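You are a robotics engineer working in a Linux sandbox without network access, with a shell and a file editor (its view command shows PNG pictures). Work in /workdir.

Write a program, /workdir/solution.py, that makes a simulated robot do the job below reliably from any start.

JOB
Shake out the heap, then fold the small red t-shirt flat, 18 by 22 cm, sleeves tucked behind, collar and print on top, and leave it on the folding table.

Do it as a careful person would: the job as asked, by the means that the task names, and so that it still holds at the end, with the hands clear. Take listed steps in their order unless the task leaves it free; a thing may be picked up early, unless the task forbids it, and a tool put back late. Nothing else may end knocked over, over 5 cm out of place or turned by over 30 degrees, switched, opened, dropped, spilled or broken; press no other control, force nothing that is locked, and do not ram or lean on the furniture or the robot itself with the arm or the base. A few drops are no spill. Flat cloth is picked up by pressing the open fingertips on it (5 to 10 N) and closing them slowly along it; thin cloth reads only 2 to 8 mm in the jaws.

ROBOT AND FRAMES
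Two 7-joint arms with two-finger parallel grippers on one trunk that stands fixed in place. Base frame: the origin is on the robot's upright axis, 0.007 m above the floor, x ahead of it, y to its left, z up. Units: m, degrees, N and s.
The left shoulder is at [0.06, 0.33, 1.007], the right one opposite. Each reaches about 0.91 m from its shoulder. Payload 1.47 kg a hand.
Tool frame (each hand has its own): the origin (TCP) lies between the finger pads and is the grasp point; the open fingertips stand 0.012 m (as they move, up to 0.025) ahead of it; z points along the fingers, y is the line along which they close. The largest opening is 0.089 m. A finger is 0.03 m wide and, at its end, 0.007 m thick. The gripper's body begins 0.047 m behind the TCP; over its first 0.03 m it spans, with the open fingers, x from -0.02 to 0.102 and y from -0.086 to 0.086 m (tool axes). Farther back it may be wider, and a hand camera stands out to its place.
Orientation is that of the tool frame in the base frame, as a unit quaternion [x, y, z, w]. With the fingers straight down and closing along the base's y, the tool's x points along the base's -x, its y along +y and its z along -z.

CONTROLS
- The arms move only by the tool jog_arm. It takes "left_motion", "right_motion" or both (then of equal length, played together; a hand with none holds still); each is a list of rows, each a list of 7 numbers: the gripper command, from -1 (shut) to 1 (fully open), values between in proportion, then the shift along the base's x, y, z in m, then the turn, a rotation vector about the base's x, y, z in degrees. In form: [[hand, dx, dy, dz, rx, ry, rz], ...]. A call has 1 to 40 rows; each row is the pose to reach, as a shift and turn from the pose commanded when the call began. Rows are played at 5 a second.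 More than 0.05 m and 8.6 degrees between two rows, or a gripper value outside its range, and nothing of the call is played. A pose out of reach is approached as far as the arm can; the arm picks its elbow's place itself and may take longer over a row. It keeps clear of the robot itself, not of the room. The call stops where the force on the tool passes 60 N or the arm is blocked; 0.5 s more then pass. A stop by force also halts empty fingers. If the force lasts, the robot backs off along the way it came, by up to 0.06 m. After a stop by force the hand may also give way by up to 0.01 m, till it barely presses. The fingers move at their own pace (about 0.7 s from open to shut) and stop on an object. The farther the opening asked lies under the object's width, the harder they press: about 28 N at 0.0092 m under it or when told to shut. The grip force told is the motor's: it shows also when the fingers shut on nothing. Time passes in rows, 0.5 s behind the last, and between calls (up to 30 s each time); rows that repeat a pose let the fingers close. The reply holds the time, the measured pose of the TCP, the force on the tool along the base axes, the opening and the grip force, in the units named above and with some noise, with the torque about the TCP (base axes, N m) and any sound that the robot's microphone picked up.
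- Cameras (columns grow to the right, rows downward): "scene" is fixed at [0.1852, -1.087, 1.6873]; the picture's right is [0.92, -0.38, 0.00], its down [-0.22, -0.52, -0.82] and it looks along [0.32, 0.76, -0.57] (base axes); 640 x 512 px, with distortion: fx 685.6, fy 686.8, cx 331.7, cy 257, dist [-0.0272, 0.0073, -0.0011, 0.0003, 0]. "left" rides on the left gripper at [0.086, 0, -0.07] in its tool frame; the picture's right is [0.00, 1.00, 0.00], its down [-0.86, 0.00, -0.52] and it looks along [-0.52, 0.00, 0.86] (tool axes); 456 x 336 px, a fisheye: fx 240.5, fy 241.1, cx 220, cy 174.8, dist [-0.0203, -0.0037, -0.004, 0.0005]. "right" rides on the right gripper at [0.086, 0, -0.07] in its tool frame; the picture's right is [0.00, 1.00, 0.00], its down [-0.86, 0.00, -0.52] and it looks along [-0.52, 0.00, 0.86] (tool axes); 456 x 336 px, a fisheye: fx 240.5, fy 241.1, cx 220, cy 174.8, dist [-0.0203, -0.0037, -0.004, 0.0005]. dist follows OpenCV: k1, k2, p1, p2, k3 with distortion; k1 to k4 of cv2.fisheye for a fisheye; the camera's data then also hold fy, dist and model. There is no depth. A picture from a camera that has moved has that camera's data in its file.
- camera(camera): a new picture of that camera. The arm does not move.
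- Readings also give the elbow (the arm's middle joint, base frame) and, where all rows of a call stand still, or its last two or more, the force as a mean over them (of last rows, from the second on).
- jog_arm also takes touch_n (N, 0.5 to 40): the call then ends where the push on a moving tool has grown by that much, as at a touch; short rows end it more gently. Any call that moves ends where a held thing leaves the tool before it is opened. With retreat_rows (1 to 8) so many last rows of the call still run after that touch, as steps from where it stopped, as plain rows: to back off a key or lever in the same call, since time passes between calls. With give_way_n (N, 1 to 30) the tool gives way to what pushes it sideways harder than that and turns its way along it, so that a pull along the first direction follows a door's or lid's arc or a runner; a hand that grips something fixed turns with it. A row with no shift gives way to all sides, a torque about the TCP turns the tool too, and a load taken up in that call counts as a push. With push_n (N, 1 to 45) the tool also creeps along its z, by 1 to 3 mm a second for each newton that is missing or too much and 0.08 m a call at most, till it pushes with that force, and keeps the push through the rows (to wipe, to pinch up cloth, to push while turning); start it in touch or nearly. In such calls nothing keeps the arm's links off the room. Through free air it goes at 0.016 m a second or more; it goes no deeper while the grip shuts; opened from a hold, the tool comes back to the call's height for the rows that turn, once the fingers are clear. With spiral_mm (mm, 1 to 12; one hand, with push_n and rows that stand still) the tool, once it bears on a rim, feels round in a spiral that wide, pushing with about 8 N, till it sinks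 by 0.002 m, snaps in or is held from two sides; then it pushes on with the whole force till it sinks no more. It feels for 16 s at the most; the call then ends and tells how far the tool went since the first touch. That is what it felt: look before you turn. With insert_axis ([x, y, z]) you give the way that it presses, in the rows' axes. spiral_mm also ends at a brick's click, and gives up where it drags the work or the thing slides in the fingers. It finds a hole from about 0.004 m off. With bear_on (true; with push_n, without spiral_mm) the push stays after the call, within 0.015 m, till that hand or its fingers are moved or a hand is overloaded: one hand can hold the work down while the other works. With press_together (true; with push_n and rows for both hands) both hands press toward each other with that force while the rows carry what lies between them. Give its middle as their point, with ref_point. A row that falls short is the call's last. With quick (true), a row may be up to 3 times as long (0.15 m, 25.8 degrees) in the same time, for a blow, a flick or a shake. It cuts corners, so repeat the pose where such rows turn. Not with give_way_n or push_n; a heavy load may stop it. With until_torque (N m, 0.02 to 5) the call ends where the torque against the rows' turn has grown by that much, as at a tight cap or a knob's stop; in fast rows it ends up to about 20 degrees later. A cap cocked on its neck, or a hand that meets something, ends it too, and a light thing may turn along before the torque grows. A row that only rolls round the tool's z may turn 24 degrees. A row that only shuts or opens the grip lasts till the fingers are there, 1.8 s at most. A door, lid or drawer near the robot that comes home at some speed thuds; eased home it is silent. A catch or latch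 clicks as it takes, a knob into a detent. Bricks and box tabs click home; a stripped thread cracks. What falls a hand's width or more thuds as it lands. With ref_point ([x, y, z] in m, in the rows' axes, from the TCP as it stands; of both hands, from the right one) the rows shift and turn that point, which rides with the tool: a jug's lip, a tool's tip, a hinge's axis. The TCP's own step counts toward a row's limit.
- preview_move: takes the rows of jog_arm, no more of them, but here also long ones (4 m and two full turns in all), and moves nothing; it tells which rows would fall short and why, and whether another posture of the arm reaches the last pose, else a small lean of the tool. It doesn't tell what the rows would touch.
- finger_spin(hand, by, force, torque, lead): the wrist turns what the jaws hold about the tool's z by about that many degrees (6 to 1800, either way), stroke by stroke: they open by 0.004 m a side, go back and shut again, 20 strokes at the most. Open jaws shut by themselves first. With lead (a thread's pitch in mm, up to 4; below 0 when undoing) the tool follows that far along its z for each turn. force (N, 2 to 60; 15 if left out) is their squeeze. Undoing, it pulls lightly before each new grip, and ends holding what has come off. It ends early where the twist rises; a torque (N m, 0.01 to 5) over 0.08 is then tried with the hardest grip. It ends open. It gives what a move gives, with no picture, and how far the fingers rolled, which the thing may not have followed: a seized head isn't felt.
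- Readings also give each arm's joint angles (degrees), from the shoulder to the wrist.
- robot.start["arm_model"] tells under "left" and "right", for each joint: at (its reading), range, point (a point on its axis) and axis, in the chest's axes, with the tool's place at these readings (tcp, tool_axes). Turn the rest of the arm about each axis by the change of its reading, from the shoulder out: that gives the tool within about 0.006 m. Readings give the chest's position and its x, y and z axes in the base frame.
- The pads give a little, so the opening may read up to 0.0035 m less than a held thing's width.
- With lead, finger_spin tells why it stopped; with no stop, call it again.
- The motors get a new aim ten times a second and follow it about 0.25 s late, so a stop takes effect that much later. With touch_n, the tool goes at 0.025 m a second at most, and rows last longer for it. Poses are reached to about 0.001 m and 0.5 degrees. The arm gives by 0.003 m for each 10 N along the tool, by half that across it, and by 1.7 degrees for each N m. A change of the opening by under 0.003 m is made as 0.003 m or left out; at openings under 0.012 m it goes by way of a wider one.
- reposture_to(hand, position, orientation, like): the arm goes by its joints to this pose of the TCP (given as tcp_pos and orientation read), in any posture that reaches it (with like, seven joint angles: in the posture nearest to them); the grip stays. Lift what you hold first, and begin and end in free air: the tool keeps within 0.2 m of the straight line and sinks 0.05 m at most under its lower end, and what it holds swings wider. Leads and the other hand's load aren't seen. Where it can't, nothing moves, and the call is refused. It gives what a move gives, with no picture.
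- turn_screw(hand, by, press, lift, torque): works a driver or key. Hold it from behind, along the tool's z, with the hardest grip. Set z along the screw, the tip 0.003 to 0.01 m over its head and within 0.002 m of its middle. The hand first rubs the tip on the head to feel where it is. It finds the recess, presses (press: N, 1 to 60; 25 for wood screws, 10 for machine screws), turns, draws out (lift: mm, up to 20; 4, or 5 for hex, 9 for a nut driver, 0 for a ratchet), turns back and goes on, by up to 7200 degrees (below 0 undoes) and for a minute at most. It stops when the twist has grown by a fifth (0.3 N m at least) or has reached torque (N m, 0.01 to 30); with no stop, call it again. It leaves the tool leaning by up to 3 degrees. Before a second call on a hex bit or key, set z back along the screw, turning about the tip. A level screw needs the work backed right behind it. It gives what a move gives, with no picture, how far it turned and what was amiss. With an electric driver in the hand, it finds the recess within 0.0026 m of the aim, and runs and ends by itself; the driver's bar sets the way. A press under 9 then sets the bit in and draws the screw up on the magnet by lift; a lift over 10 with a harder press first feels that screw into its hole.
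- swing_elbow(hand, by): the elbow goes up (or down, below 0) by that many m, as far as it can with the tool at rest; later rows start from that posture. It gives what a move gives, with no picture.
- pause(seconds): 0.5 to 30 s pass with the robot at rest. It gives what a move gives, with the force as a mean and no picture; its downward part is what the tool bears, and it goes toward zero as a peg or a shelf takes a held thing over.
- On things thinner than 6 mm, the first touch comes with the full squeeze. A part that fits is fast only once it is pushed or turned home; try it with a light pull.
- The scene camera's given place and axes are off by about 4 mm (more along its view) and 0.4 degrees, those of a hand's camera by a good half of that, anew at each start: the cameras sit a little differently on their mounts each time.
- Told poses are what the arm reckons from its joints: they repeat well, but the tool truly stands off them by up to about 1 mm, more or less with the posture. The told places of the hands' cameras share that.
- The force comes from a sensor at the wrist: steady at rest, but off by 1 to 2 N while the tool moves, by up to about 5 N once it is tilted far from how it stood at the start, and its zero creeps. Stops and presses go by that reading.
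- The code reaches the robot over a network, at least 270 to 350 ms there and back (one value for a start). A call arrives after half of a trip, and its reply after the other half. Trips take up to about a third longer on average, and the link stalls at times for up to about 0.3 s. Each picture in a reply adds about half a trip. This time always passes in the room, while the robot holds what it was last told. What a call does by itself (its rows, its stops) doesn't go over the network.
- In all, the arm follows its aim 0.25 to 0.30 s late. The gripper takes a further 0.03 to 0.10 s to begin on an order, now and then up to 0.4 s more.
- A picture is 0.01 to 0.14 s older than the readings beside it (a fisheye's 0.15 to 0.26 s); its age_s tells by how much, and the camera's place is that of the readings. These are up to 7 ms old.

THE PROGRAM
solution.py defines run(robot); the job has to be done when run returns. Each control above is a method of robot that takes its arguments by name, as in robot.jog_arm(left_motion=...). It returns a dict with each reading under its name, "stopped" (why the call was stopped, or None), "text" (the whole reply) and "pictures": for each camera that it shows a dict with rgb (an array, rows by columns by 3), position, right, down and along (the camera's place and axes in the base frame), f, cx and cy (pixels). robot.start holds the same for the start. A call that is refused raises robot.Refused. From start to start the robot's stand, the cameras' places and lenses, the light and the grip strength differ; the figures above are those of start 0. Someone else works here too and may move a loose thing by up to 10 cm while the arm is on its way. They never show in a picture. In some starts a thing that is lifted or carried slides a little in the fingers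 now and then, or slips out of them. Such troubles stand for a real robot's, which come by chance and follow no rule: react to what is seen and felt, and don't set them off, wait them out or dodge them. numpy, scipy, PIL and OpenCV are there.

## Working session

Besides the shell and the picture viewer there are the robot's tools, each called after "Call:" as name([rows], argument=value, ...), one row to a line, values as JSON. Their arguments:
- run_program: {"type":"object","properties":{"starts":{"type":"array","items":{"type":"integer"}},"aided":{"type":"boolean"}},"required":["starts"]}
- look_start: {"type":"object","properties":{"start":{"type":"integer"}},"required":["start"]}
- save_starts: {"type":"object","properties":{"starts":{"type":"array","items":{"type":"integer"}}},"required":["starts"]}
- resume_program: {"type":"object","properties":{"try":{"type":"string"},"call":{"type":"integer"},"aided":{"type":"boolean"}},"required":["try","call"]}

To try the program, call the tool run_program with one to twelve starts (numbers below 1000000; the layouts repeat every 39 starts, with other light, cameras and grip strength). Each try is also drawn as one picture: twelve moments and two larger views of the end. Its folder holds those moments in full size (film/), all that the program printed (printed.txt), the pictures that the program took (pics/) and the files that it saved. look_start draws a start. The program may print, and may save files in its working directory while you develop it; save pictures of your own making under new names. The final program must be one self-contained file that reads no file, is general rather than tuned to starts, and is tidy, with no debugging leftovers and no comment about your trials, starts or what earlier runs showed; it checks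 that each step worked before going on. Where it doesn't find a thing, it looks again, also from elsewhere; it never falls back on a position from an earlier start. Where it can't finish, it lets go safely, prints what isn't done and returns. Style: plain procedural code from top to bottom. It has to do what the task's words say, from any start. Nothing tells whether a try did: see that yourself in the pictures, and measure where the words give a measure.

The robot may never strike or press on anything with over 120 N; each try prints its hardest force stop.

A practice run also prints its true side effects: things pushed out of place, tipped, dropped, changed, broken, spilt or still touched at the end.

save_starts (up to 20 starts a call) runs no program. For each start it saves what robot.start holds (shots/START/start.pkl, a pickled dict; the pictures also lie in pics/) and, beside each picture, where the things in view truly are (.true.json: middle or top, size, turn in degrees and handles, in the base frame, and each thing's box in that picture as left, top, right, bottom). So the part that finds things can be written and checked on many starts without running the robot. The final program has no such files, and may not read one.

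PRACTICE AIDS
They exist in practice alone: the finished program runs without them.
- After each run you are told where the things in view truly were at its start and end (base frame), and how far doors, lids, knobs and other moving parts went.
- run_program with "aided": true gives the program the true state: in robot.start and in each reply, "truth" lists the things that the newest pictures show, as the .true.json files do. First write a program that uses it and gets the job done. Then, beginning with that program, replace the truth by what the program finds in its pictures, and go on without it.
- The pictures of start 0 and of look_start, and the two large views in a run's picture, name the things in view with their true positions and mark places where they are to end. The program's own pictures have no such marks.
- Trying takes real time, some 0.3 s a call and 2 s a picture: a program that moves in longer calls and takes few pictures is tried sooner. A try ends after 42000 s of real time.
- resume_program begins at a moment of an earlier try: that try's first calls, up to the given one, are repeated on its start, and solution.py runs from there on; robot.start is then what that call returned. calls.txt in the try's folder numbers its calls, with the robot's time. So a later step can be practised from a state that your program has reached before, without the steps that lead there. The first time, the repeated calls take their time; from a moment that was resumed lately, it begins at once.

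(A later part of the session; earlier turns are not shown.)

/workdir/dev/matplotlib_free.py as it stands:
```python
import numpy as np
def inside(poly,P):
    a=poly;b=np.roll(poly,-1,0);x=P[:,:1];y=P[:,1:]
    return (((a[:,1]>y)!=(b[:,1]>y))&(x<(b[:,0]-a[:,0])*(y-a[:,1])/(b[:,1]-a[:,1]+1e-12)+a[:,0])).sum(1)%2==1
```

```bash
cd /workdir/dev; cat mk.py xdev.py xexp.py e18.py e16.py sub.py kb.sh wt.sh; cat t72.py
```

```text
import sys
from util import *
D={}
for i in range(39):
    R,o=true_frame(i); D[i]=(np.degrees(np.arctan2(R[1,0],R[0,0])).item(),o.tolist(),load(i)['left_tcp_pos'])
src=''.join(open(f).read() for f in sorted(glob.glob('parts/[1-8]*.py')))
open('/workdir/solution.py','w').write(src+open('xdev.py').read()+open('xexp.py').read()+f"\nDEV={D!r}\n"+open(sys.argv[1]).read())

# ================= development harness
import pickle, time, builtins
def print(*a,**k):
    with open('log.txt','a') as f: builtins.print(*a,**k,file=f)
def short(v):
    if isinstance(v,np.ndarray): return str(v.round(3).tolist()) if v.size<=4 else '.'
    if isinstance(v,(float,np.floating)): return f'{v:.3f}'
    if isinstance(v,dict): return '{'+' '.join(f'{k}:{short(x)}' for k,x in v.items())+'}'
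    if isinstance(v,(list,tuple)): return '('+' '.join(map(short,v))+')' if len(v)<6 else '.'
    return str(v)[:40]
def log(*a): print('  ',*map(short,a))
def status(tag=''):
    r=rig['now']
    print(f"{r['t']:.0f}s/{time.time()-rig['w']:.0f}",tag,*[f"{h[0]}{short(tcp_of(h))}w{r[h+'_gripper_width']*1000:.1f}" for h in HANDS if rig['grip'][h]<0])
def traced(*names):
    for n in names:
        def w(*a,_f=globals()[n],_n=n,**k):
            try: return _f(*a,**k)
            finally: status(_n)
        globals()[n]=w
class Spy:
    def __init__(s,r): s.r=r; s.start=r.start; s.Refused=r.Refused
    def __getattr__(s,n): return getattr(s.r,n)
    def jog_arm(s,**k):
        t=rig['now']['t']; r=s.r.jog_arm(**k); keep=lambda d:{a:b for a,b in d.items() if a.startswith(('left_','right_')) or a in('t','stopped')}
        with open('jogs.pk','ab') as f: pickle.dump((keep(rig['now']),k,keep(r)),f)
        if r['stopped'] and 'as was asked' not in r['stopped']: print('  STOPPED',r['stopped'])
        for l in r['text'].split('\n'):
            if l and not l.startswith(('t:','left_','right_','chest','left joints','right joints','stops so','hardest','stopped in')): print('  >',l)
        return r
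    def reposture_to(s,**k):
        print('  reposture',k['hand'],rig['now'][k['hand']+'_joint angles'],np.round(k['like']),rig['now']['t']); r=s.r.reposture_to(**k); print('    ->',r[k['hand']+'_joint angles'],r['t'],r['stopped']); return r
    def camera(s,camera):
        r=s.r.camera(camera=camera); rig['n']+=1
        if 'axes' not in rig: return r
        t=[t for t in r.get('truth',[]) if 'shirt' in t['name']]
        rig['truth']={k:(to_table(v) if k in('centre','corners','own_corners','neck') else v) for k,v in t[0].items()} if t else None
        tag='scene' if camera=='scene' else 'top' if tcp_of(camera)[2]>0.35 else 'near'
        pickle.dump(dict(pic=r['pictures'][camera],R=rig['axes'],o=rig['origin'],truth=rig['truth'],tag=tag,memo=rig.get('memo'),start={k:rig['start'][k] for k in('arm_model','chest position','chest axes')},r={k:v for k,v in rig['now'].items() if k not in('pictures','text','arm_model')}),open(f"s{rig['n']:03d}_{tag}_{camera}.pkl",'wb'))
        if tag=='top': print(f"== s{rig['n']:03d} {rig['now']['t']:.0f}s",rig['truth'] and rig['truth']['lies_open'],rig['truth'] and round(rig['truth'].get('top_z',0)-rig['origin'][2],3))
        return r
class Cap(Exception): pass
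_step,_find,_run=next_step,find_table,run
def next_step(attempt):
    rig['memo']=dict(attempt)
    if rig['now']['t']>(CAP2 if attempt['lie'] else CAP1) or time.time()-rig['w']>WALL+(400 if attempt['lie'] else 0): look(-0.07); raise Cap()
    return _step(attempt)
def find_table():
    if 'flat' in dir(rig['robot'].r):
        set_frame(YAW,ORG); rig["near"], rig["far"] = sorted(HANDS, key=lambda hand: np.linalg.norm(shoulder(hand)[:2] - [0, -0.05]))
        for h in(rig['far'],rig['near']): turn_camera_out(h)
        feel_table(rig['start']['pictures'])
    else: _find()
    log('frame',NO,rig['yaw']-YAW,(rig['origin']-ORG)@rig['axes'])
def run(robot):
    global YAW,ORG,NO
    NO=min(DEV,key=lambda i:np.linalg.norm(np.array(DEV[i][2])-robot.start.get('left_tcp_pos',0)))
    YAW,ORG,_=DEV[NO]; rig.update(n=0,w=time.time(),why=None); variant()
    try: _run(Spy(robot))
    except Cap: print('CAP')
    except Exception:
        import traceback; print(traceback.format_exc()[-900:])
traced('pinch','stretch','let_go')

def close_look(c,dy=0.0,z=0.30):
    near=rig['near']
    def poses():
        for dx,yaw in itertools.product((0,-0.04,0.04),(0,-30,30)):
            tool=fingers_down(yaw,39-np.degrees(np.arctan2(0.15+dx,z)))
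            yield at(c+[dx,dy],z)-tool@HAND_CAMERA,tool,WIDE
    rows=first(route({near:p}) for p in poses()); perform(rows and rows+2*rows[-1:],'look closely',quick=True)
    v=photograph(near); t=rig['truth']; print(f"  close s{rig['n']:03d} {rig['now']['t']:.0f}s",t and round(t.get('top_z',0)-rig['origin'][2],3)); return {**v,'shirt':shirt_cells(v)}
def rake(c,way,h,a=-0.03,b=0.15,tilts=(0,15,-15,30)):
    near=rig['near']
    for tilt,flip in itertools.product(tilts,sorted((0,180),key=lambda f:abs(wrap(bearing(way)+f-outward(near,c))))):
        tool=fingers_down(bearing(way)+flip,tilt); z=pinch_height(tool)-0.0125*abs(tool[2,2])+h
        r=route({near:(at(c+a*way,0.11),tool,WIDE)})
        s=r and plan({near:[(at(c+a*way,z),None,None),(at(c+b*way,z),None,None),(at(c+b*way,0.11),None,None)]},r[-1],step=0.025,margin=0.004)
        if s: perform(r,'rake',quick=True); perform(s,'rake'); log('rake',h,tilt,flip); return
    log('no rake',rig['why'])
def pat(c,way,ats):
    near=rig['near']
    for tilt,flip in itertools.product((0,15,-15,30),sorted((0,180),key=lambda f:abs(wrap(bearing(way)+f-outward(near,c))))):
        tool=fingers_down(bearing(way)+flip,tilt); z=pinch_height(tool)-0.0125*abs(tool[2,2])
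        r=route({near:(at(c+ats[0]*way,0.08),tool,WIDE)})
        if r:
            perform(r,'pat',quick=True)
            for a in ats:
                perform(plan({near:[(at(c+a*way,0.08),None,None),(at(c+a*way,z+0.03),None,None)]},margin=0.004),'pat')
                perform(plan({near:[(at(c+a*way,z),None,None)]},step=0.005,margin=-1),'pat',touch_n=4); log('pat',a,tcp_of(near)[2]-z,force_of(near))
                perform(plan({near:[(at(c+a*way,0.08),None,None)]},margin=-1),'pat')
            return
CAP1,CAP2,WALL=1500,1700,7000
def variant(): pass
_flaw=flaw_of
def flaw_of(view,lie,slack):
    photograph('scene'); f=_flaw(view,lie,slack); print('done' if not f else 'Not',f)
    c=MAP[view['shirt']].mean(0); way=-heading(lie['angle'])
    try:
        close_look(c,-0.05); close_look(c,0.05)
        rake(c,way,0.028); close_look(c)
        rake(c,way,0.018); close_look(c)
        pat(c,way,(-0.08,0.07)); close_look(c)
    except Hindered as e: log('exp',*str(e).split(),rig['why'])
    return f or 'again'
_let=let_go
def let_go(hands,strokes=None):
    if len(hands)==2 and rig.get('memo') and rig['memo']['drags']: photograph('scene')
    return _let(hands,strokes)
CAP1,CAP2,WALL=900,1100,6000
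def variant(): pass
_flaw=flaw_of
def flaw_of(*a):
    photograph('scene'); f=_flaw(*a); print('done' if not f else 'Not',f); return f
def sub(f,a,b):
    s=open(f).read(); assert s.count(a)==1,(f,a,s.count(a)); open(f,'w').write(s.replace(a,b))
def cut(f,a,b,new):
    s=open(f).read(); i=s.index(a); j=s.index(b,i+1) if b else len(s); open(f,'w').write(s[:i]+new+s[j:])
M,V,R,H,S,F=['parts/'+n+'.py' for n in('10_motion','20_vision','25_shirt','30_handling','40_shaking','50_folding')]
#!/bin/bash
export OMP_NUM_THREADS=1 OPENBLAS_NUM_THREADS=1
echo "$@" | xargs -n2 -P2 timeout 560 python3 kb.py | sort -k2 -n | paste -d'|' - -
#!/bin/bash
rm -rf /tmp/fake/w_start*; export OMP_NUM_THREADS=1 OPENBLAS_NUM_THREADS=1
echo "$@" | xargs -n1 -P2 timeout 280 python3 world.py
python3 brief.py /tmp/fake/w_start*
"""packet features"""
from dv import *
def packets(runs):
    for d in runs:
        seq=[]
        for l in open(d+'/log.txt'):
            if l.startswith('=='): seq.append(l.split())
            if l.strip().startswith('rect'): yield d,glob.glob(f'{d}/{seq[-1][1]}_top_*')[0],seq[-1]
def feats(v):
    eye=to_table(v['picture']['position']); lift=lambda P,z:eye[:2]+(P-eye[:2])*(eye[2]-z)/(eye[2]-0.004)
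    m=morph(shirt_cells(v),cv2.MORPH_CLOSE,0.03); rim=lift(outline(m),0.014)
    red=v['tone'][...,0]-v['tone'][...,1]; yel=v['tone'][...,1]-v['tone'][...,2]; inner=morph(m,cv2.MORPH_ERODE,0.006)
    pr=inner&(red<0.6*np.median(red[m])); car=inner&(yel>np.median(yel[m])+0.45)
    C=lift(MAP[car],0.03); way=np.linalg.svd(C-C.mean(0))[2][0]; a0=bearing(way)
    a=min(a0+np.arange(-25,26),key=lambda a:np.prod(np.ptp(spun(rim,-a),axis=0))); Q=spun(rim,-a); w,l=np.ptp(Q,axis=0); c=spun(C,-a)-(Q.max(0)+Q.min(0))/2
    ends=np.percentile(c[:,0],[1,99])
    return dict(w=w*100,l=l*100,fill=100*cv2.contourArea(rim.astype('f4'))/w/l,pr=area_of(pr)*1e4,car=area_of(car)*1e4,len=np.ptp(ends)*100,off=ends.mean()*100,edge=(l/2-abs(c[:,1].mean()))*100,skew=a-a0),m,pr,car
if __name__=='__main__':
  ims=[];lab=[]
  for d,f,s in packets(sys.argv[1:]):
    v=view_of(f); F,m,pr,car=feats(v); n=d.split('/')[-1][1:].replace('_start','.')+s[1]
    print(n,s[4:],' '.join(f'{k} {x:.1f}' for k,x in F.items()))
    c=MAP[m].mean(0); g=np.linspace(.15,-.15,300); P=np.stack(np.meshgrid(c[0]+g,c[1]+g,indexing='ij'),-1)
    im=np.ascontiguousarray(sample(v['picture'],np.dstack([P,np.full(P.shape[:2],0.004)])@rig['axes'].T+rig['origin'])[0][...,::-1]); im=(255*(im/255)**0.75).astype('u1')
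    for k,col in((m,(0,255,0)),(pr,(255,0,0)),(car,(0,0,0))): cv2.drawContours(im,cv2.findContours(k[cell_of(P)].astype('u1'),1,1)[0],-1,col,1)
    ims.append(im); lab.append(n)
  tile(ims,7,260,labels=lab)
```

```bash
cd /workdir/dev; cp -r parts parts_v7; cat t70.py; python3 t70.py 2>&1 | cut -c1-260 | tail -30; cat kb.py; grep -h "carry.*left.*right" ../runs/02[34]_start*/log.txt | grep True | grep -v None..None | cut -c1-200
```

```text
"""numbers of the half fold in the strip's axes"""
from dv import *
from tops import jogs
for d in sys.argv[1:]:
    J=jogs(d); fs=sorted(glob.glob(d+'/s*_top_*')); D=[pickle.load(open(f,'rb')) for f in fs]
    for k in range(1,len(fs)):
        m=D[k].get('memo') or {}
        if m.get('halved') and not D[k-1]['memo']['halved']:
            lie=m['lie']; a,b=view_of(fs[k-1]),view_of(fs[k]); M=lambda p:(100*measured(lie,np.array(p)[...,:2]).T).round(1).tolist()
            ex=lambda v:(100*np.percentile(measured(lie,MAP[shirt_cells(v)]),[0.3,99.7],axis=1).T).round(1).tolist()
            print(d[-11:],'ang',round(wrap(lie['angle'])),'before',ex(a),'after',ex(b),'neck',M(a['truth']['neck']),M(b['truth']['neck']),round(b['truth']['neck'][2],3),'cam',M(to_table(b['picture']['position'])))
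            js=[j for j in J if D[k-1]['r']['t']<j[2]['t']<D[k]['r']['t']]; i=[n for n,j in enumerate(js) if 'push_n' in j[1]][-1]
            for h in HANDS:
                s=''
                for j in js[i:i+2]:
                    T=rig['axes'].T@Rotation.from_quat(j[2][h+'_orientation']).as_matrix(); p=to_table(j[2][h+'_tcp_pos'])+0.02*T[:,2]
                    s+=f" {M(p)} z{p[2]:.3f} dir{(np.degrees(np.arcsin(spun(T[:2,2],-lie['angle'])))).round().tolist()} cl{abs(wrap(2*(bearing(T[:,1])-lie['angle'])))/2:.0f} w{1000*j[2][h+'_gripper_width']:.1f}"
                print('    ',h[0],s)
"""kinematic benchmark of the fold stage: kb.py seeds..."""
from feas import *
import dv,time
from fake import Fake
out=[]; VERB=os.environ.get('V')
def lg(*a):
    if a[0]=='stroke': out.append('('+','.join(str(round(100*x)) for x in a[1:])+')')
    if a[0]=='carry':
        ok=a[-1] is True; s=list(a[1].values())[0]
        out.append(('.' if not VERB else '\n   '+('D' if s[2] is None else f'S{s[2]}')+str(a[2])+str([x if isinstance(x,str) else x.round(2).tolist() for x in a[-1] or ()])) if not ok else f'D{len(a[1])}' if s[2] is None else 'F' if len(a[1])==1 else f' S{s[2]}/{a[2][0]}')
dv.log=lg; dv.photograph=lambda c:None; dv.local_shift=lambda *a:(rng.normal(0,0.003,2),0)
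if VERB=='2':
    import collections; CNT=collections.Counter(); _fo=dv.follow; LAST={}
    def fo(h,j,*a):
        LAST['j']=j; return _fo(h,j,*a)
    dv.follow=fo
    def tracer(n):
        f=getattr(dv,n)
        def w(*a,**k):
            r=f(*a,**k)
            if not r: CNT[n[:4]+':'+'/'.join(x[:5] for x in rig['why'] if isinstance(x,str))+(str((LAST['j'][[1,2,3,5]]/20).round().astype(int)*20) if 'reach' in rig['why'][:2][1:2] and len(rig['why'])==3 else '') if len(rig['why'])==3 else n[:4]+':arms']+=1
            return r
        setattr(dv,n,w)
    for n in('route','descent','carrying'): tracer(n)
    def lg2(*a):
        lg(*a)
        if a[0]=='carry': out.append('' if a[-1] is True else str(CNT.most_common(4))); CNT.clear()
    dv.log=lg2
for seed in map(int,sys.argv[1:]):
    i=seed%39; rng=np.random.default_rng(seed); setup(i); out.clear(); t=time.time()
    rob=Fake(i); rob.r.update({k:np.array(v).tolist() for k,v in rig['now'].items()}); rig.update(robot=rob,now=dict(rob.r))
    lie=dict(hem=np.array([rng.uniform(-0.20,-0.15),rng.uniform(-0.13,-0.07)]),angle=rng.uniform(-10,8),size=1)
    def see(poly):
        view_from(FRONT-0.03,np.clip(placed(lie,[.21,0])[1]+(0,0,.15,-.1)[rig['setbacks']%4],-0.17,0.1)); return ideal(lie,poly)
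    try:
        v=see(CUT); sp=flap_spots(v,lie)
        for s in sp:
            try: fold_flap(v,s)
            except Hindered as e: out.append('<'+str(e)[:30]+'>'); put_down(False)
            see(CUT)
        for k in range(5):
            v=see(dv.STRIP)
            try:
                if fold_in_half(v,lie,(0.01,0.19,0.233) if k else (0.01,)): break
                g=swivel(v,lie,(0.01,0.19,0.233)); a=g['angle']+rng.normal(0,3.5)
                lie=dict(hem=placed(g,[.21,0])+rng.normal(0,0.01,2)-0.21*heading(a),angle=a,size=1); rig['setbacks']=0
            except Hindered as e: out.append('<'+str(e)[-20:]+'>'); put_down(False); rig['setbacks']+=1
        else: out.append('FAIL')
        see(CUT)
    except Hindered as e: out.append('!!'+str(e))
    print(seed,round(rig['yaw']),''.join(out),f'{time.time()-t:.0f}s',flush=True)
   carry {left:([0.192, -0.176] None None) right:([-0.149, -0.023] None None)} ((0.800 1) (0.800 0) (0.400 1) (0.200 0)) True
   carry {left:([-0.008, 0.097] [0.041, -0.349] 0.010) right:([-0.121, 0.1] [0.041, -0.349] 0.010)} (45 25) True
   carry {left:([-0.181, -0.172] None None) right:([0.205, -0.017] None None)} ((0.800 1) (0.800 0) (0.400 1) (0.200 0)) True
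   carry {left:([-0.14, -0.236] [0.06, 0.335] 0.010) right:([-0.027, -0.283] [0.06, 0.335] 0.010)} (45 25) True
   carry {left:([0.217, -0.168] None None) right:([-0.163, 0.028] None None)} ((0.800 1) (0.800 0) (0.400 1) (0.200 0)) True
   carry {left:([-0.009, 0.093] [0.057, -0.341] 0.010) right:([-0.146, 0.068] [0.057, -0.341] 0.010)} (45 25) True
   carry {left:([-0.181, -0.152] None None) right:([0.198, -0.087] None None)} ((0.800 1) (0.800 0) (0.400 1) (0.200 0)) True
   carry {left:([0.206, -0.153] None None) right:([-0.181, -0.034] None None)} ((0.800 1) (0.800 0) (0.400 1) (0.200 0)) True
   carry {left:([-0.004, 0.1] [0.055, -0.337] 0.010) right:([-0.13, 0.054] [0.055, -0.337] 0.010)} (45 25) True
   carry {left:([-0.097, 0.108] None None) right:([0.12, -0.218] None None)} ((0.800 1) (0.800 0) (0.400 1) (0.200 0)) True
   carry {left:([-0.093, 0.126] None None) right:([-0.016, -0.26] None None)} ((0.800 1) (0.800 0) (0.400 1) (0.200 0)) True
   carry {left:([-0.134, -0.269] [0.045, 0.356] 0.010) right:([-0.024, -0.293] [0.045, 0.356] 0.010)} (45 25) True
   carry {left:([-0.181, -0.164] None None) right:([0.218, -0.091] None None)} ((0.800 1) (0.800 0) (0.400 1) (0.200 0)) True
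   carry {left:([-0.142, -0.198] [0.073, 0.325] 0.010) right:([-0.011, -0.238] [0.073, 0.325] 0.010)} (45 25) True
   carry {left:([-0.174, 0.023] None None) right:([0.174, -0.157] None None)} ((0.800 1) (0.800 0) (0.400 1) (0.200 0)) True
   carry {left:([-0.167, -0.206] [0.073, 0.322] 0.010) right:([-0.039, -0.253] [0.073, 0.322] 0.010)} (45 25) True
   carry {left:([0.25, -0.11] None None) right:([-0.152, -0.05] None None)} ((0.800 1) (0.800 0) (0.400 1) (0.200 0)) True
   carry {left:([0.006, 0.091] [0.04, -0.337] 0.010) right:([-0.106, 0.09] [0.04, -0.337] 0.010)} (45 25) True
   carry {left:([0.209, -0.157] None None) right:([-0.162, -0.033] None None)} ((0.800 1) (0.800 0) (0.400 1) (0.200 0)) True
   carry {left:([-0.175, -0.048] None None) right:([0.177, -0.061] None None)} ((0.800 1) (0.800 0) (0.400 1) (0.200 0)) True
   carry {left:([-0.139, -0.044] [0.007, 0.236] 0.190) right:([-0.011, -0.071] [0.007, 0.236] 0.190)} (None -25) True
   carry {left:([-0.13, -0.021] None None) right:([0.214, -0.141] None None)} ((0.800 1) (0.800 0) (0.400 1) (0.200 0)) True
   carry {left:([-0.152, -0.184] [0.065, 0.331] 0.010) right:([-0.021, -0.229] [0.065, 0.331] 0.010)} (45 25) True
   carry {left:([-0.1, 0.08] None None) right:([0.091, -0.296] None None)} ((0.800 1) (0.800 0) (0.400 1) (0.200 0)) True
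   carry {left:([-0.147, -0.199] [0.052, 0.343] 0.010) right:([-0.032, -0.251] [0.052, 0.343] 0.010)} (45 25) True
   carry {left:([0.221, -0.17] None None) right:([-0.15, -0.035] None None)} ((0.800 1) (0.800 0) (0.400 1) (0.200 0)) True
   carry {left:([-0.012, 0.11] [0.035, -0.351] 0.010) right:([-0.105, 0.098] [0.035, -0.351] 0.010)} (45 25) True
   carry {left:([0.181, 0.022] None None) right:([-0.181, 0.019] None None)} ((0.800 1) (0.800 0) (0.400 1) (0.200 0)) True
   carry {left:([0.0, 0.078] [0.054, -0.316] 0.010) right:([-0.151, 0.046] [0.054, -0.316] 0.010)} (45 25) True
   carry {left:([-0.137, 0.014] None None) right:([0.214, -0.186] None None)} ((0.800 1) (0.800 0) (0.400 1) (0.200 0)) True
   carry {left:([-0.164, -0.226] [0.07, 0.335] 0.010) right:([-0.016, -0.276] [0.07, 0.335] 0.010)} (45 25) True
   carry {left:([0.23, -0.16] None None) right:([-0.14, -0.058] None None)} ((0.800 1) (0.800 0) (0.400 1) (0.200 0)) True
   carry {left:([0.006, 0.099] [0.039, -0.334] 0.010) right:([-0.122, 0.099] [0.039, -0.334] 0.010)} (45 25) True
   carry {left:([0.003, 0.111] [0.038, -0.338] 0.010) right:([-0.125, 0.096] [0.038, -0.338] 0.010)} (45 25) True
   carry {left:([0.005, 0.115] [0.032, -0.344] 0.010) right:([-0.125, 0.097] [0.032, -0.344] 0.010)} (45 25) True
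   carry {left:([0.006, 0.124] [0.036, -0.343] 0.010) right:([-0.12, 0.105] [0.036, -0.343] 0.010)} (45 25) True
   carry {left:([0.183, -0.034] None None) right:([-0.181, -0.01] None None)} ((0.800 1) (0.800 0) (0.400 1) (0.200 0)) True
   carry {left:([-0.001, 0.089] [0.07, -0.326] 0.010) right:([-0.181, 0.048] [0.07, -0.326] 0.010)} (45 25) True
   carry {left:([-0.017, 0.098] [0.081, -0.319] 0.010) right:([-0.181, 0.047] [0.081, -0.319] 0.010)} (45 25) True
   carry {left:([0.023, 0.118] [-0.056, -0.332] 0.010) right:([0.176, 0.065] [-0.056, -0.332] 0.010)} (None -25) True
   carry {left:([-0.181, -0.192] None None) right:([0.208, -0.2] None None)} ((0.800 1) (0.800 0) (0.400 1) (0.200 0)) True
   carry {left:([-0.178, -0.166] [0.056, 0.327] 0.010) right:([-0.026, -0.22] [0.056, 0.327] 0.010)} (None -25) True
   carry {left:([0.207, -0.024] None None) right:([-0.152, 0.022] None None)} ((0.800 1) (0.800 0) (0.400 1) (0.200 0)) True
   carry {left:([-0.009, 0.094] [0.029, -0.343] 0.010) right:([-0.153, 0.078] [0.029, -0.343] 0.010)} (45 25) True
   carry {left:([0.209, -0.026] None None) right:([-0.161, -0.008] None None)} ((0.800 1) (0.800 0) (0.400 1) (0.200 0)) True
   carry {left:([-0.009, 0.09] [0.048, -0.332] 0.010) right:([-0.159, 0.066] [0.048, -0.332] 0.010)} (45 25) True
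   carry {left:([-0.01, 0.101] [0.048, -0.332] 0.010) right:([-0.158, 0.074] [0.048, -0.332] 0.010)} (45 25) True
   carry {left:([-0.011, 0.11] [0.046, -0.329] 0.010) right:([-0.16, 0.08] [0.046, -0.329] 0.010)} (45 25) True
   carry {left:([-0.01, 0.117] [0.048, -0.327] 0.010) right:([-0.157, 0.088] [0.048, -0.327] 0.010)} (45 25) True
   carry {left:([0.179, -0.038] None None) right:([-0.181, -0.107] None None)} ((0.800 1) (0.800 0) (0.400 1) (0.200 0)) True
   carry {left:([-0.014, 0.079] [0.066, -0.34] 0.010) right:([-0.148, 0.07] [0.066, -0.34] 0.010)} (45 25) True
   carry {left:([-0.181, -0.107] None None) right:([0.193, -0.162] None None)} ((0.800 1) (0.800 0) (0.400 1) (0.200 0)) True
   carry {left:([-0.172, -0.179] [0.045, 0.323] 0.010) right:([-0.015, -0.21] [0.045, 0.323] 0.010)} (None -25) True
```

```bash
cd /workdir/dev; cat world.py; cat brief.py; cat feas.py
```

```text
"""fake robot with an origami shirt, for logic + kinematics tests"""
from fake import *
from matplotlib_free import inside
from scipy import ndimage
HALF=np.array([(0,-0.42),(0.155,-0.42),(0.152,-0.173),(0.196,-0.187),(0.246,-0.105),(0.15,-0.042),(0.048,0),(0.028,-0.014),(0,-0.017)])
POLY=np.vstack([HALF,HALF[-2:0:-1]*[-1,1]])
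G=np.stack(np.meshgrid(np.arange(-.25,.25,.002),np.arange(-.43,.01,.002)),-1).reshape(-1,2); G=G[inside(POLY,G)]
def un(v): return v/np.linalg.norm(v)
def ac(v): return np.array([-v[1],v[0]])
class World(Fake):
    def __init__(s,i,seed=0):
        super().__init__(i); s.R,s.o=true_frame(i); s.rng=np.random.default_rng(seed+i); s.held={}; s.high=False; s.rays={}
        s.U=G*s.rng.uniform(.97,1.03); s.X=s.U.copy(); s.up=np.ones(len(G),bool); s.lay=np.zeros(len(G))
        for k in range(4):
            a=s.rng.uniform(0,7); s.fold(s.X.mean(0)+0.03*np.array([np.cos(a),np.sin(a)]),np.array([np.cos(a),np.sin(a)]))
        s.X+=[-0.19-s.X[:,0].min(),0.0-s.X[:,1].mean()]
    def flat(s,c,ang,up):
        d=np.array([np.cos(ang),np.sin(ang)]); s.X=c+np.outer(s.U[:,1]+0.21,d)-np.outer(s.U[:,0],ac(d))*(1 if up else -1); s.up[:]=up; s.lay[:]=0
    def fold(s,p,n,top=True):
        d=(s.X-p)@n; m=d>0; s.X[m]-=2*np.outer(d[m],n); s.up[m]^=True; s.lay[m]=(2*s.lay.max()+1 if top else 2*s.lay.min()-1)-s.lay[m]
    def tcp(s,h): return (np.array(s.r[h+'_tcp_pos'])-s.o)@s.R
    def jog_arm(s,**k):
        if 'touch_n' in k and len(s.held)==2 and s.tcp('left')[2]>0.2:
            g=np.linalg.norm(s.U[s.held['left']]-s.U[s.held['right']])
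            n=1+sum(np.linalg.norm(np.array(s.r['left_tcp_pos'])+a[1:4]-s.r['right_tcp_pos']-b[1:4])<g for a,b in zip(k['left_motion'],k['right_motion'])); cut=n<len(k['left_motion'])
            k['left_motion']=k['left_motion'][:n];k['right_motion']=k['right_motion'][:n]; r=super().jog_arm(**k)
            if cut: r['stopped']='as was asked'
            return r
        before={h:s.tcp(h) for h in('left','right')}
        r=super().jog_arm(**k)
        for h in('left','right'):
            if h+'_motion' in k and k[h+'_motion'][-1][0]<-0.99 and h not in s.held:
                d=np.linalg.norm(s.X-s.tcp(h)[:2],axis=1); s.held[h]=np.argmin(np.maximum(d,0.004)-1e-6*s.lay)
        if getattr(s,'laid',0) and len(s.held)==2 and r['left_gripper_width']<0.01: s.X+=(s.tcp('left')-before['left'])[:2]*[0,1]
        s.high|=any(s.tcp(h)[2]>0.3 for h in s.held)
        if len(s.held)==2 and s.tcp('left')[2]<0.1<before['left'][2]: s.dir=before['left'][:2]+np.array(k['left_motion'][-5][1:4])@s.R[:,:2]-s.tcp('left')[:2]
        opened=[h for h in s.held if r[h+'_gripper_width']>0.01]
        if not opened: s.top=max(r_[3] for h in('left','right') for r_ in k.get(h+'_motion',[]))
        if len(opened)==1<len(s.held): del s.held[opened[0]]; opened=[]
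        if s.held and (opened or (s.high and all(s.tcp(h)[2]<0.1 for h in s.held))):
            P=[(before[h] if opened else s.tcp(h))[:2] for h in s.held]; tw=np.sign(before[list(s.held)[0]][1]-P[0][1]+1e-9); I=list(s.held.values()); U=s.U-s.U[I[0]]
            if not s.high:
                p=s.X[I].mean(0); q=np.mean(P,0)
                if getattr(s,'laid',0): pass
                elif len(I)==2 and s.top<0.03:
                    a=np.angle(complex(*(P[1]-P[0]))/complex(*(s.X[I[1]]-s.X[I[0]]))); s.X=q+(s.X-p)@Rz(a)[:2,:2].T
                elif np.linalg.norm(q-p)<0.012: pass
                elif (q-p)@(p-s.X.mean(0))>0: s.X+=q-p
                else: s.fold((p+q)/2,un(p-q))
            elif len(I)==2:
                e=un(U[I[1]]); E=un(P[1]-P[0]); sg=np.sign(U.mean(0)@ac(e)); SG=np.sign(ac(E)@s.dir)
                s.X=P[0]+np.outer(U@e,E)+np.outer(U@ac(e),ac(E))*sg*SG; s.up[:]=sg*SG>0; s.lay[:]=0; s.fold(P[0]-0.022*SG*ac(E),-SG*ac(E),s.rng.random()<.5)
            else:
                e=un(U.mean(0)); s.X=P[0]+tw*(np.outer(U@e,[0,1])+np.outer(U@ac(e),[-1,0])); s.up[:]=True; s.lay[:]=0
                for n in([1,-.25*tw],[-1,-.25*tw])*3: s.fold(P[0]-[0,0.06*tw],un(np.array(n)),s.rng.random()<.5)
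            s.laid=not opened; s.held={} if opened else s.held; s.high=False
        return r
    def camera(s,camera):
        p=dict(s.start['pictures'][camera])
        if camera not in s.rays:
            H,W=p['rgb'].shape[:2]; s.rays[camera]=ray({**p,'right':[1,0,0],'down':[0,1,0],'along':[0,0,1]},np.stack(np.meshgrid(np.arange(W),np.arange(H)),-1)).reshape(H,W,3)
        if camera!='scene':
            M=Rot.from_quat(s.r[camera+'_orientation']).as_matrix(); p.update(position=s.r[camera+'_tcp_pos']+M@[0.086,0,-0.07],right=M[:,1],down=M@un(np.array([-.86,0,-.52])),along=M@un(np.array([-.52,0,.86])))
        D=s.rays[camera]@np.array([p['right'],p['down'],p['along']])@s.R; e=(p['position']-s.o)@s.R; Q=e[:2]+D[...,:2]*(-e[2]/np.minimum(D[...,2:],-1e-3))
        col=np.tile(np.array([150,40,45],np.uint8),(len(G),1)); u,v=np.abs(G[:,0]),-G[:,1]
        col[s.up&(u<.044)&((abs(v-.09)<.014)|(abs(v-.175)<.014))]=(215,215,205); col[s.up&(u<.066)&(abs(v-.138)<.011)]=(200,170,30)
        im=np.full((600,700,3),180,np.uint8); o=np.argsort(s.lay,kind='stable'); ij=((s.X[o]+[.5,.7])/.002)
        J=(ij[:,None]+[(.25,.25),(.75,.25),(.25,.75),(.75,.75)]).astype(int).reshape(-1,2); im[J[:,0],J[:,1]]=np.repeat(col[o],4,0)
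        p['rgb']=cv2.remap(im,((Q[...,1]+.7)/.002).astype('f4'),((Q[...,0]+.5)/.002).astype('f4'),1,borderValue=(180,180,180))
        K=[np.argmin(np.linalg.norm(G-q,axis=1)) for q in((-.155,-.42),(.155,-.42),(.246,-.105),(-.246,-.105),(0,0))]; B=np.c_[s.X[K],np.zeros(5)]@s.R.T+s.o
        return {'text':'','pictures':{camera:p},'truth':[dict(name='shirt',own_corners=B[:4],neck=B[4],lies_open=round((im[...,0]!=180).sum()/len(G)*0.9,2))]}
if __name__=='__main__':
    for i in sys.argv[1:]:
        d=f'/tmp/fake/w_start{i}'; os.system(f'rm -rf {d}; mkdir -p {d}'); os.chdir(d)
        sp=importlib.util.spec_from_file_location('sol','/workdir/solution.py');m=importlib.util.module_from_spec(sp);sp.loader.exec_module(m)
        try: m.run(World(int(i)%39,int(i)//39))
        except Exception:
            import traceback; print('start',i,traceback.format_exc()[-500:])
"""one line per run"""
import sys,re
import numpy as np
M={'H':(0,.155),'A':(.247,.152),'C':(.233,.196),'T':(.315,.246),'S':(.378,.15),'N':(.42,.048)}
def name(g):
    d,k=min((np.hypot(g[0]-x,abs(g[1])-y),k) for k,(x,y) in M.items()); return (k if d<0.06 else '?')+'rl'[int(g[1]>0)]
for d in sorted(sys.argv[1:] if __name__=="__main__" else [],key=lambda d:int(d.split('start')[-1])):
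    out=[];pend=None;n=0;t=''
    for l in open(d+'/log.txt'):
        w=l.split()
        if not w: continue
        if w[0]=='==': out.append(f"|{w[3][1:]}"); t=w[2]; n=0
        elif w[0]=='pair':
            m=re.search(r'(\[\[.*\]\])',l); pend=''.join(map(name,eval(m.group(1)))) if m else 'CREASE' if 'crease' in l else '??'; pend='-'*n+pend+'*'*('held' in l); n+=1
        elif w[0]=='single' and w[-1]=='True': pend='1'
        elif w[0]=='carry': out.append(('SW' if 'None None' in l else 'S'+l.split(')}')[0][-4:] if l.count(':(')==2 else 'F'+l.split('{')[1][0]) if w[-1]=='True' else '.')
        elif len(w)>1 and w[1]=='pinch' and pend: out.append(pend+('s' if l.count(']w')==1 else '')); pend=None
        elif w[0]=='HINDERED': out.append('!<'+' '.join(w[1:]).replace('found no safe way to','nw')[:50]+'>')
        elif w[0] in('exp','no','rect','GONE','STOPPED','done','Not','The','CAP','short') or 'Error' in w[0]: out.append(l.strip()[:60])
    print(d.split('start')[-1],t,' '.join(out))
from dv import *
def setup(i):
    R,o=true_frame(i); s=load(i); rig.update(start=s,now=s,grip={h:1.0 for h in HANDS},luck=np.random.default_rng(0),setbacks=0,why=None,draws=0,gap=0,promising=np.array([0.7,0]),tried=[])
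    set_frame(np.degrees(np.arctan2(R[1,0],R[0,0])),o); rig['near']=min(HANDS,key=lambda h:np.linalg.norm(shoulder(h)[:2]-[0,-0.05])); rig['far']=OTHER[rig['near']]
    now={}
    for h,poses in((rig['far'],parking_poses(rig['far'])),(rig['near'],lookout_poses(rig['near'],FRONT-0.03,-0.07))):
        for p,M,_ in poses:
            q=min((np.array([a,0,0,90,0,90,0.]) for a in range(-150,151,5)),key=lambda q:np.linalg.norm(arm_pose(h,q)[0]-p)); p0,M0=arm_pose(h,q)[:2]
            for k in np.linspace(0,1,12):
                q=None if q is None else follow(h,q,p0+k*(p-p0),turn(k*turn_between(M0,M))@M0)
            if q is not None and room_gap(arm_balls(h,q))>0.015: break
        now.update({h+'_joint angles':q,h+'_tcp_pos':rig['axes']@p+rig['origin'],h+'_orientation':Rotation.from_matrix(rig['axes']@M).as_quat(),h+'_gripper_width':0.089})
    rig['now']=now
def ideal(lie,poly):
    m=cells_within(placed(lie,poly)); return {'shirt':m,'seen':m|True}
STRIP=np.array([(0,-.09),(.4,-.09),(.42,-.048),(.42,.048),(.4,.09),(0,.09)])
```

```bash
cd /workdir/dev; python3 t70.py ../runs/024_start* 2>&1 | cut -c1-200 | tail -36; python3 mk.py e16.py; ./kb.sh 0 1 3 5 7 2 4 6 20 11 8 10 9 13 29 17
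```

```text
024_start23 ang 96 before [[-1.0, 41.3], [-8.2, 8.3]] after [[-0.9, 20.9], [-11.2, 8.7]] neck [40.4, -1.8] [1.9, -1.3] 0.018 cam [13.8, 17.1]
     l  [40.2, -4.1] z0.010 dir[10.0, 17.0] cl30 w2.4 [4.0, -4.6] z0.029 dir[7.0, -1.0] cl23 w2.4
     r  [39.7, 3.4] z0.016 dir[-0.0, -43.0] cl0 w6.7 [4.6, 3.6] z0.032 dir[32.0, -42.0] cl0 w2.4
024_start24 ang 100 before [[0.1, 41.5], [-9.3, 10.3]] after [[0.1, 21.1], [-10.7, 11.1]] neck [41.4, -0.5] [4.5, -1.4] 0.022 cam [15.9, 7.9]
     l  [38.7, -7.3] z0.008 dir[-0.0, -1.0] cl0 w1.2 [5.9, -7.6] z0.025 dir[17.0, -12.0] cl8 w0.9
     r  [38.2, 7.4] z0.011 dir[7.0, -14.0] cl30 w6.0 [6.0, 7.1] z0.033 dir[37.0, -28.0] cl41 w2.7
024_start25 ang -102 before [[-0.3, 41.3], [-9.5, 9.3]] after [[-0.4, 20.4], [-9.7, 9.2]] neck [40.7, -0.2] [0.4, 1.1] 0.011 cam [11.1, -6.1]
     l  [38.9, -8.2] z0.013 dir[21.0, 21.0] cl45 w1.9 [4.7, -8.4] z0.027 dir[24.0, 21.0] cl45 w1.9
     r  [40.0, 6.1] z0.012 dir[5.0, -19.0] cl15 w1.6 [5.4, 6.8] z0.028 dir[5.0, 7.0] cl9 w1.6
024_start27 ang 104 before [[-0.8, 41.2], [-10.1, 10.5]] after [[-0.4, 21.7], [-11.3, 9.4]] neck [40.5, -3.0] [3.5, -4.0] 0.027 cam [17.3, 15.8]
     l  [38.8, -8.5] z0.008 dir[-0.0, -1.0] cl15 w2.0 [5.0, -8.9] z0.025 dir[8.0, -15.0] cl7 w2.0
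     r  [37.6, 7.9] z0.011 dir[-0.0, -16.0] cl0 w2.7 [4.5, 7.4] z0.032 dir[31.0, -38.0] cl20 w2.4
024_start28 ang 80 before [[-1.0, 41.4], [-9.6, 9.0]] after [[-1.5, 20.3], [-8.7, 8.5]] neck [41.0, -0.3] [3.7, 1.4] 0.03 cam [11.5, 4.8]
     l  [40.0, 6.6] z0.014 dir[-1.0, -30.0] cl0 w2.4 [6.2, 6.0] z0.033 dir[-14.0, -52.0] cl4 w2.1
     r  [38.5, -9.6] z0.013 dir[21.0, -21.0] cl45 w2.1 [4.8, -9.5] z0.027 dir[21.0, -21.0] cl45 w2.1
024_start30 ang -100 before [[-1.4, 41.3], [-9.9, 9.9]] after [[-0.5, 20.0], [-10.2, 10.1]] neck [41.5, -1.2] [0.9, -0.2] 0.012 cam [10.7, -3.9]
     l  [38.0, -8.3] z0.015 dir[8.0, 29.0] cl15 w2.0 [4.7, -8.4] z0.027 dir[7.0, 29.0] cl15 w2.0
     r  [40.0, 6.6] z0.008 dir[-1.0, 0.0] cl0 w7.3 [7.0, 6.5] z0.022 dir[-0.0, -0.0] cl0 w3.6
024_start31 ang 95 before [[0.5, 41.3], [-8.6, 8.8]] after [[1.0, 21.8], [-10.2, 8.7]] neck [41.2, 0.2] [4.4, -0.1] 0.032 cam [15.3, 22.6]
     l  [39.1, -6.5] z0.008 dir[-0.0, 0.0] cl0 w0.9 [4.4, -6.6] z0.025 dir[8.0, -9.0] cl3 w0.3
     r  [39.2, 6.4] z0.015 dir[0.0, -31.0] cl0 w2.4 [4.8, 6.6] z0.029 dir[21.0, -30.0] cl0 w2.4
024_start32 ang 101 before [[-2.7, 41.6], [-8.1, 8.2]] after [[-2.6, 20.0], [-10.9, 7.5]] neck [40.6, -0.4] [1.0, -0.6] 0.014 cam [17.7, 16.3]
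     l  [38.9, -6.3] z0.012 dir[10.0, 17.0] cl30 w2.0 [3.0, -6.9] z0.029 dir[-2.0, -3.0] cl24 w1.7
     r  [39.5, 5.6] z0.011 dir[-0.0, -16.0] cl0 w5.4 [4.8, 5.1] z0.032 dir[35.0, -35.0] cl20 w2.4
024_start51 ang -98 before [[-0.3, 41.2], [-9.8, 9.6]] after [[-0.2, 20.8], [-10.9, 9.8]] neck [41.8, 0.8] [6.8, 1.4] 0.03 cam [11.0, -7.5]
     l  [38.8, -8.1] z0.014 dir[21.0, 21.0] cl45 w5.6 [6.1, -8.4] z0.026 dir[21.0, 21.0] cl45 w2.8
     r  [38.6, 6.9] z0.008 dir[-0.0, 0.0] cl0 w5.6 [6.1, 6.7] z0.022 dir[-0.0, -0.0] cl0 w3.6
11 -49 F(4)F(4)..F(4)F(4)..D2(3,3) S0.01/45(6,5) 8s|17 -49 F(4)F(4)F(4)F(4)..D2(3,3) S0.01/45(6,5) 6s
2 -49 F(4)F(4)F(4)F(4)...D2(3,3). S0.01/None(6,6) 8s|20 -43 F(4)F(4)....<could not reach the shirt's si>...F(4)....D2(3,3)..... S0.233/None(6,6) 30s
29 -43 F(4)F(4)...F(4).F(4)....D2(3,3)..... S0.233/None(6,6) 26s|7 -39 F(4)F(4)F(4)F(4)....D2(3,3)... S0.19/None(6,5) 16s
9 -7 F(4)F(4)F(4)F(4)..D2(3,3). S0.01/None(6,6) 6s|8 -5 F(4)F(4)F(4)F(4)..D2(3,3). S0.01/None(6,6) 6s
4 -4 F(4)F(4)F(4)F(4)..D2(3,3). S0.01/None(6,5) 6s|1 -3 F(4)F(4)F(4)F(4)..D2(3,3) S0.01/45(6,5) 5s
0 -1 F(4)F(4)F(4)F(4)..D2(3,3) S0.01/45(6,5) 5s|5 40 F(4)F(4)F(4)F(4)..D2(3,3) S0.01/45(6,6) 4s
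10 44 F(4)F(4)F(4)F(4)..D2(3,3) S0.01/45(6,6) 4s|13 48 F(4)F(4)F(4)F(4)..D2(3,3) S0.01/45(6,6) 4s
6 49 F(4)F(4)F(4)F(4)..D2(3,3) S0.01/45(6,6) 5s|3 52 F(4)F(4)F(4)F(4)..D2(3,3) S0.01/45(6,6) 4s
```

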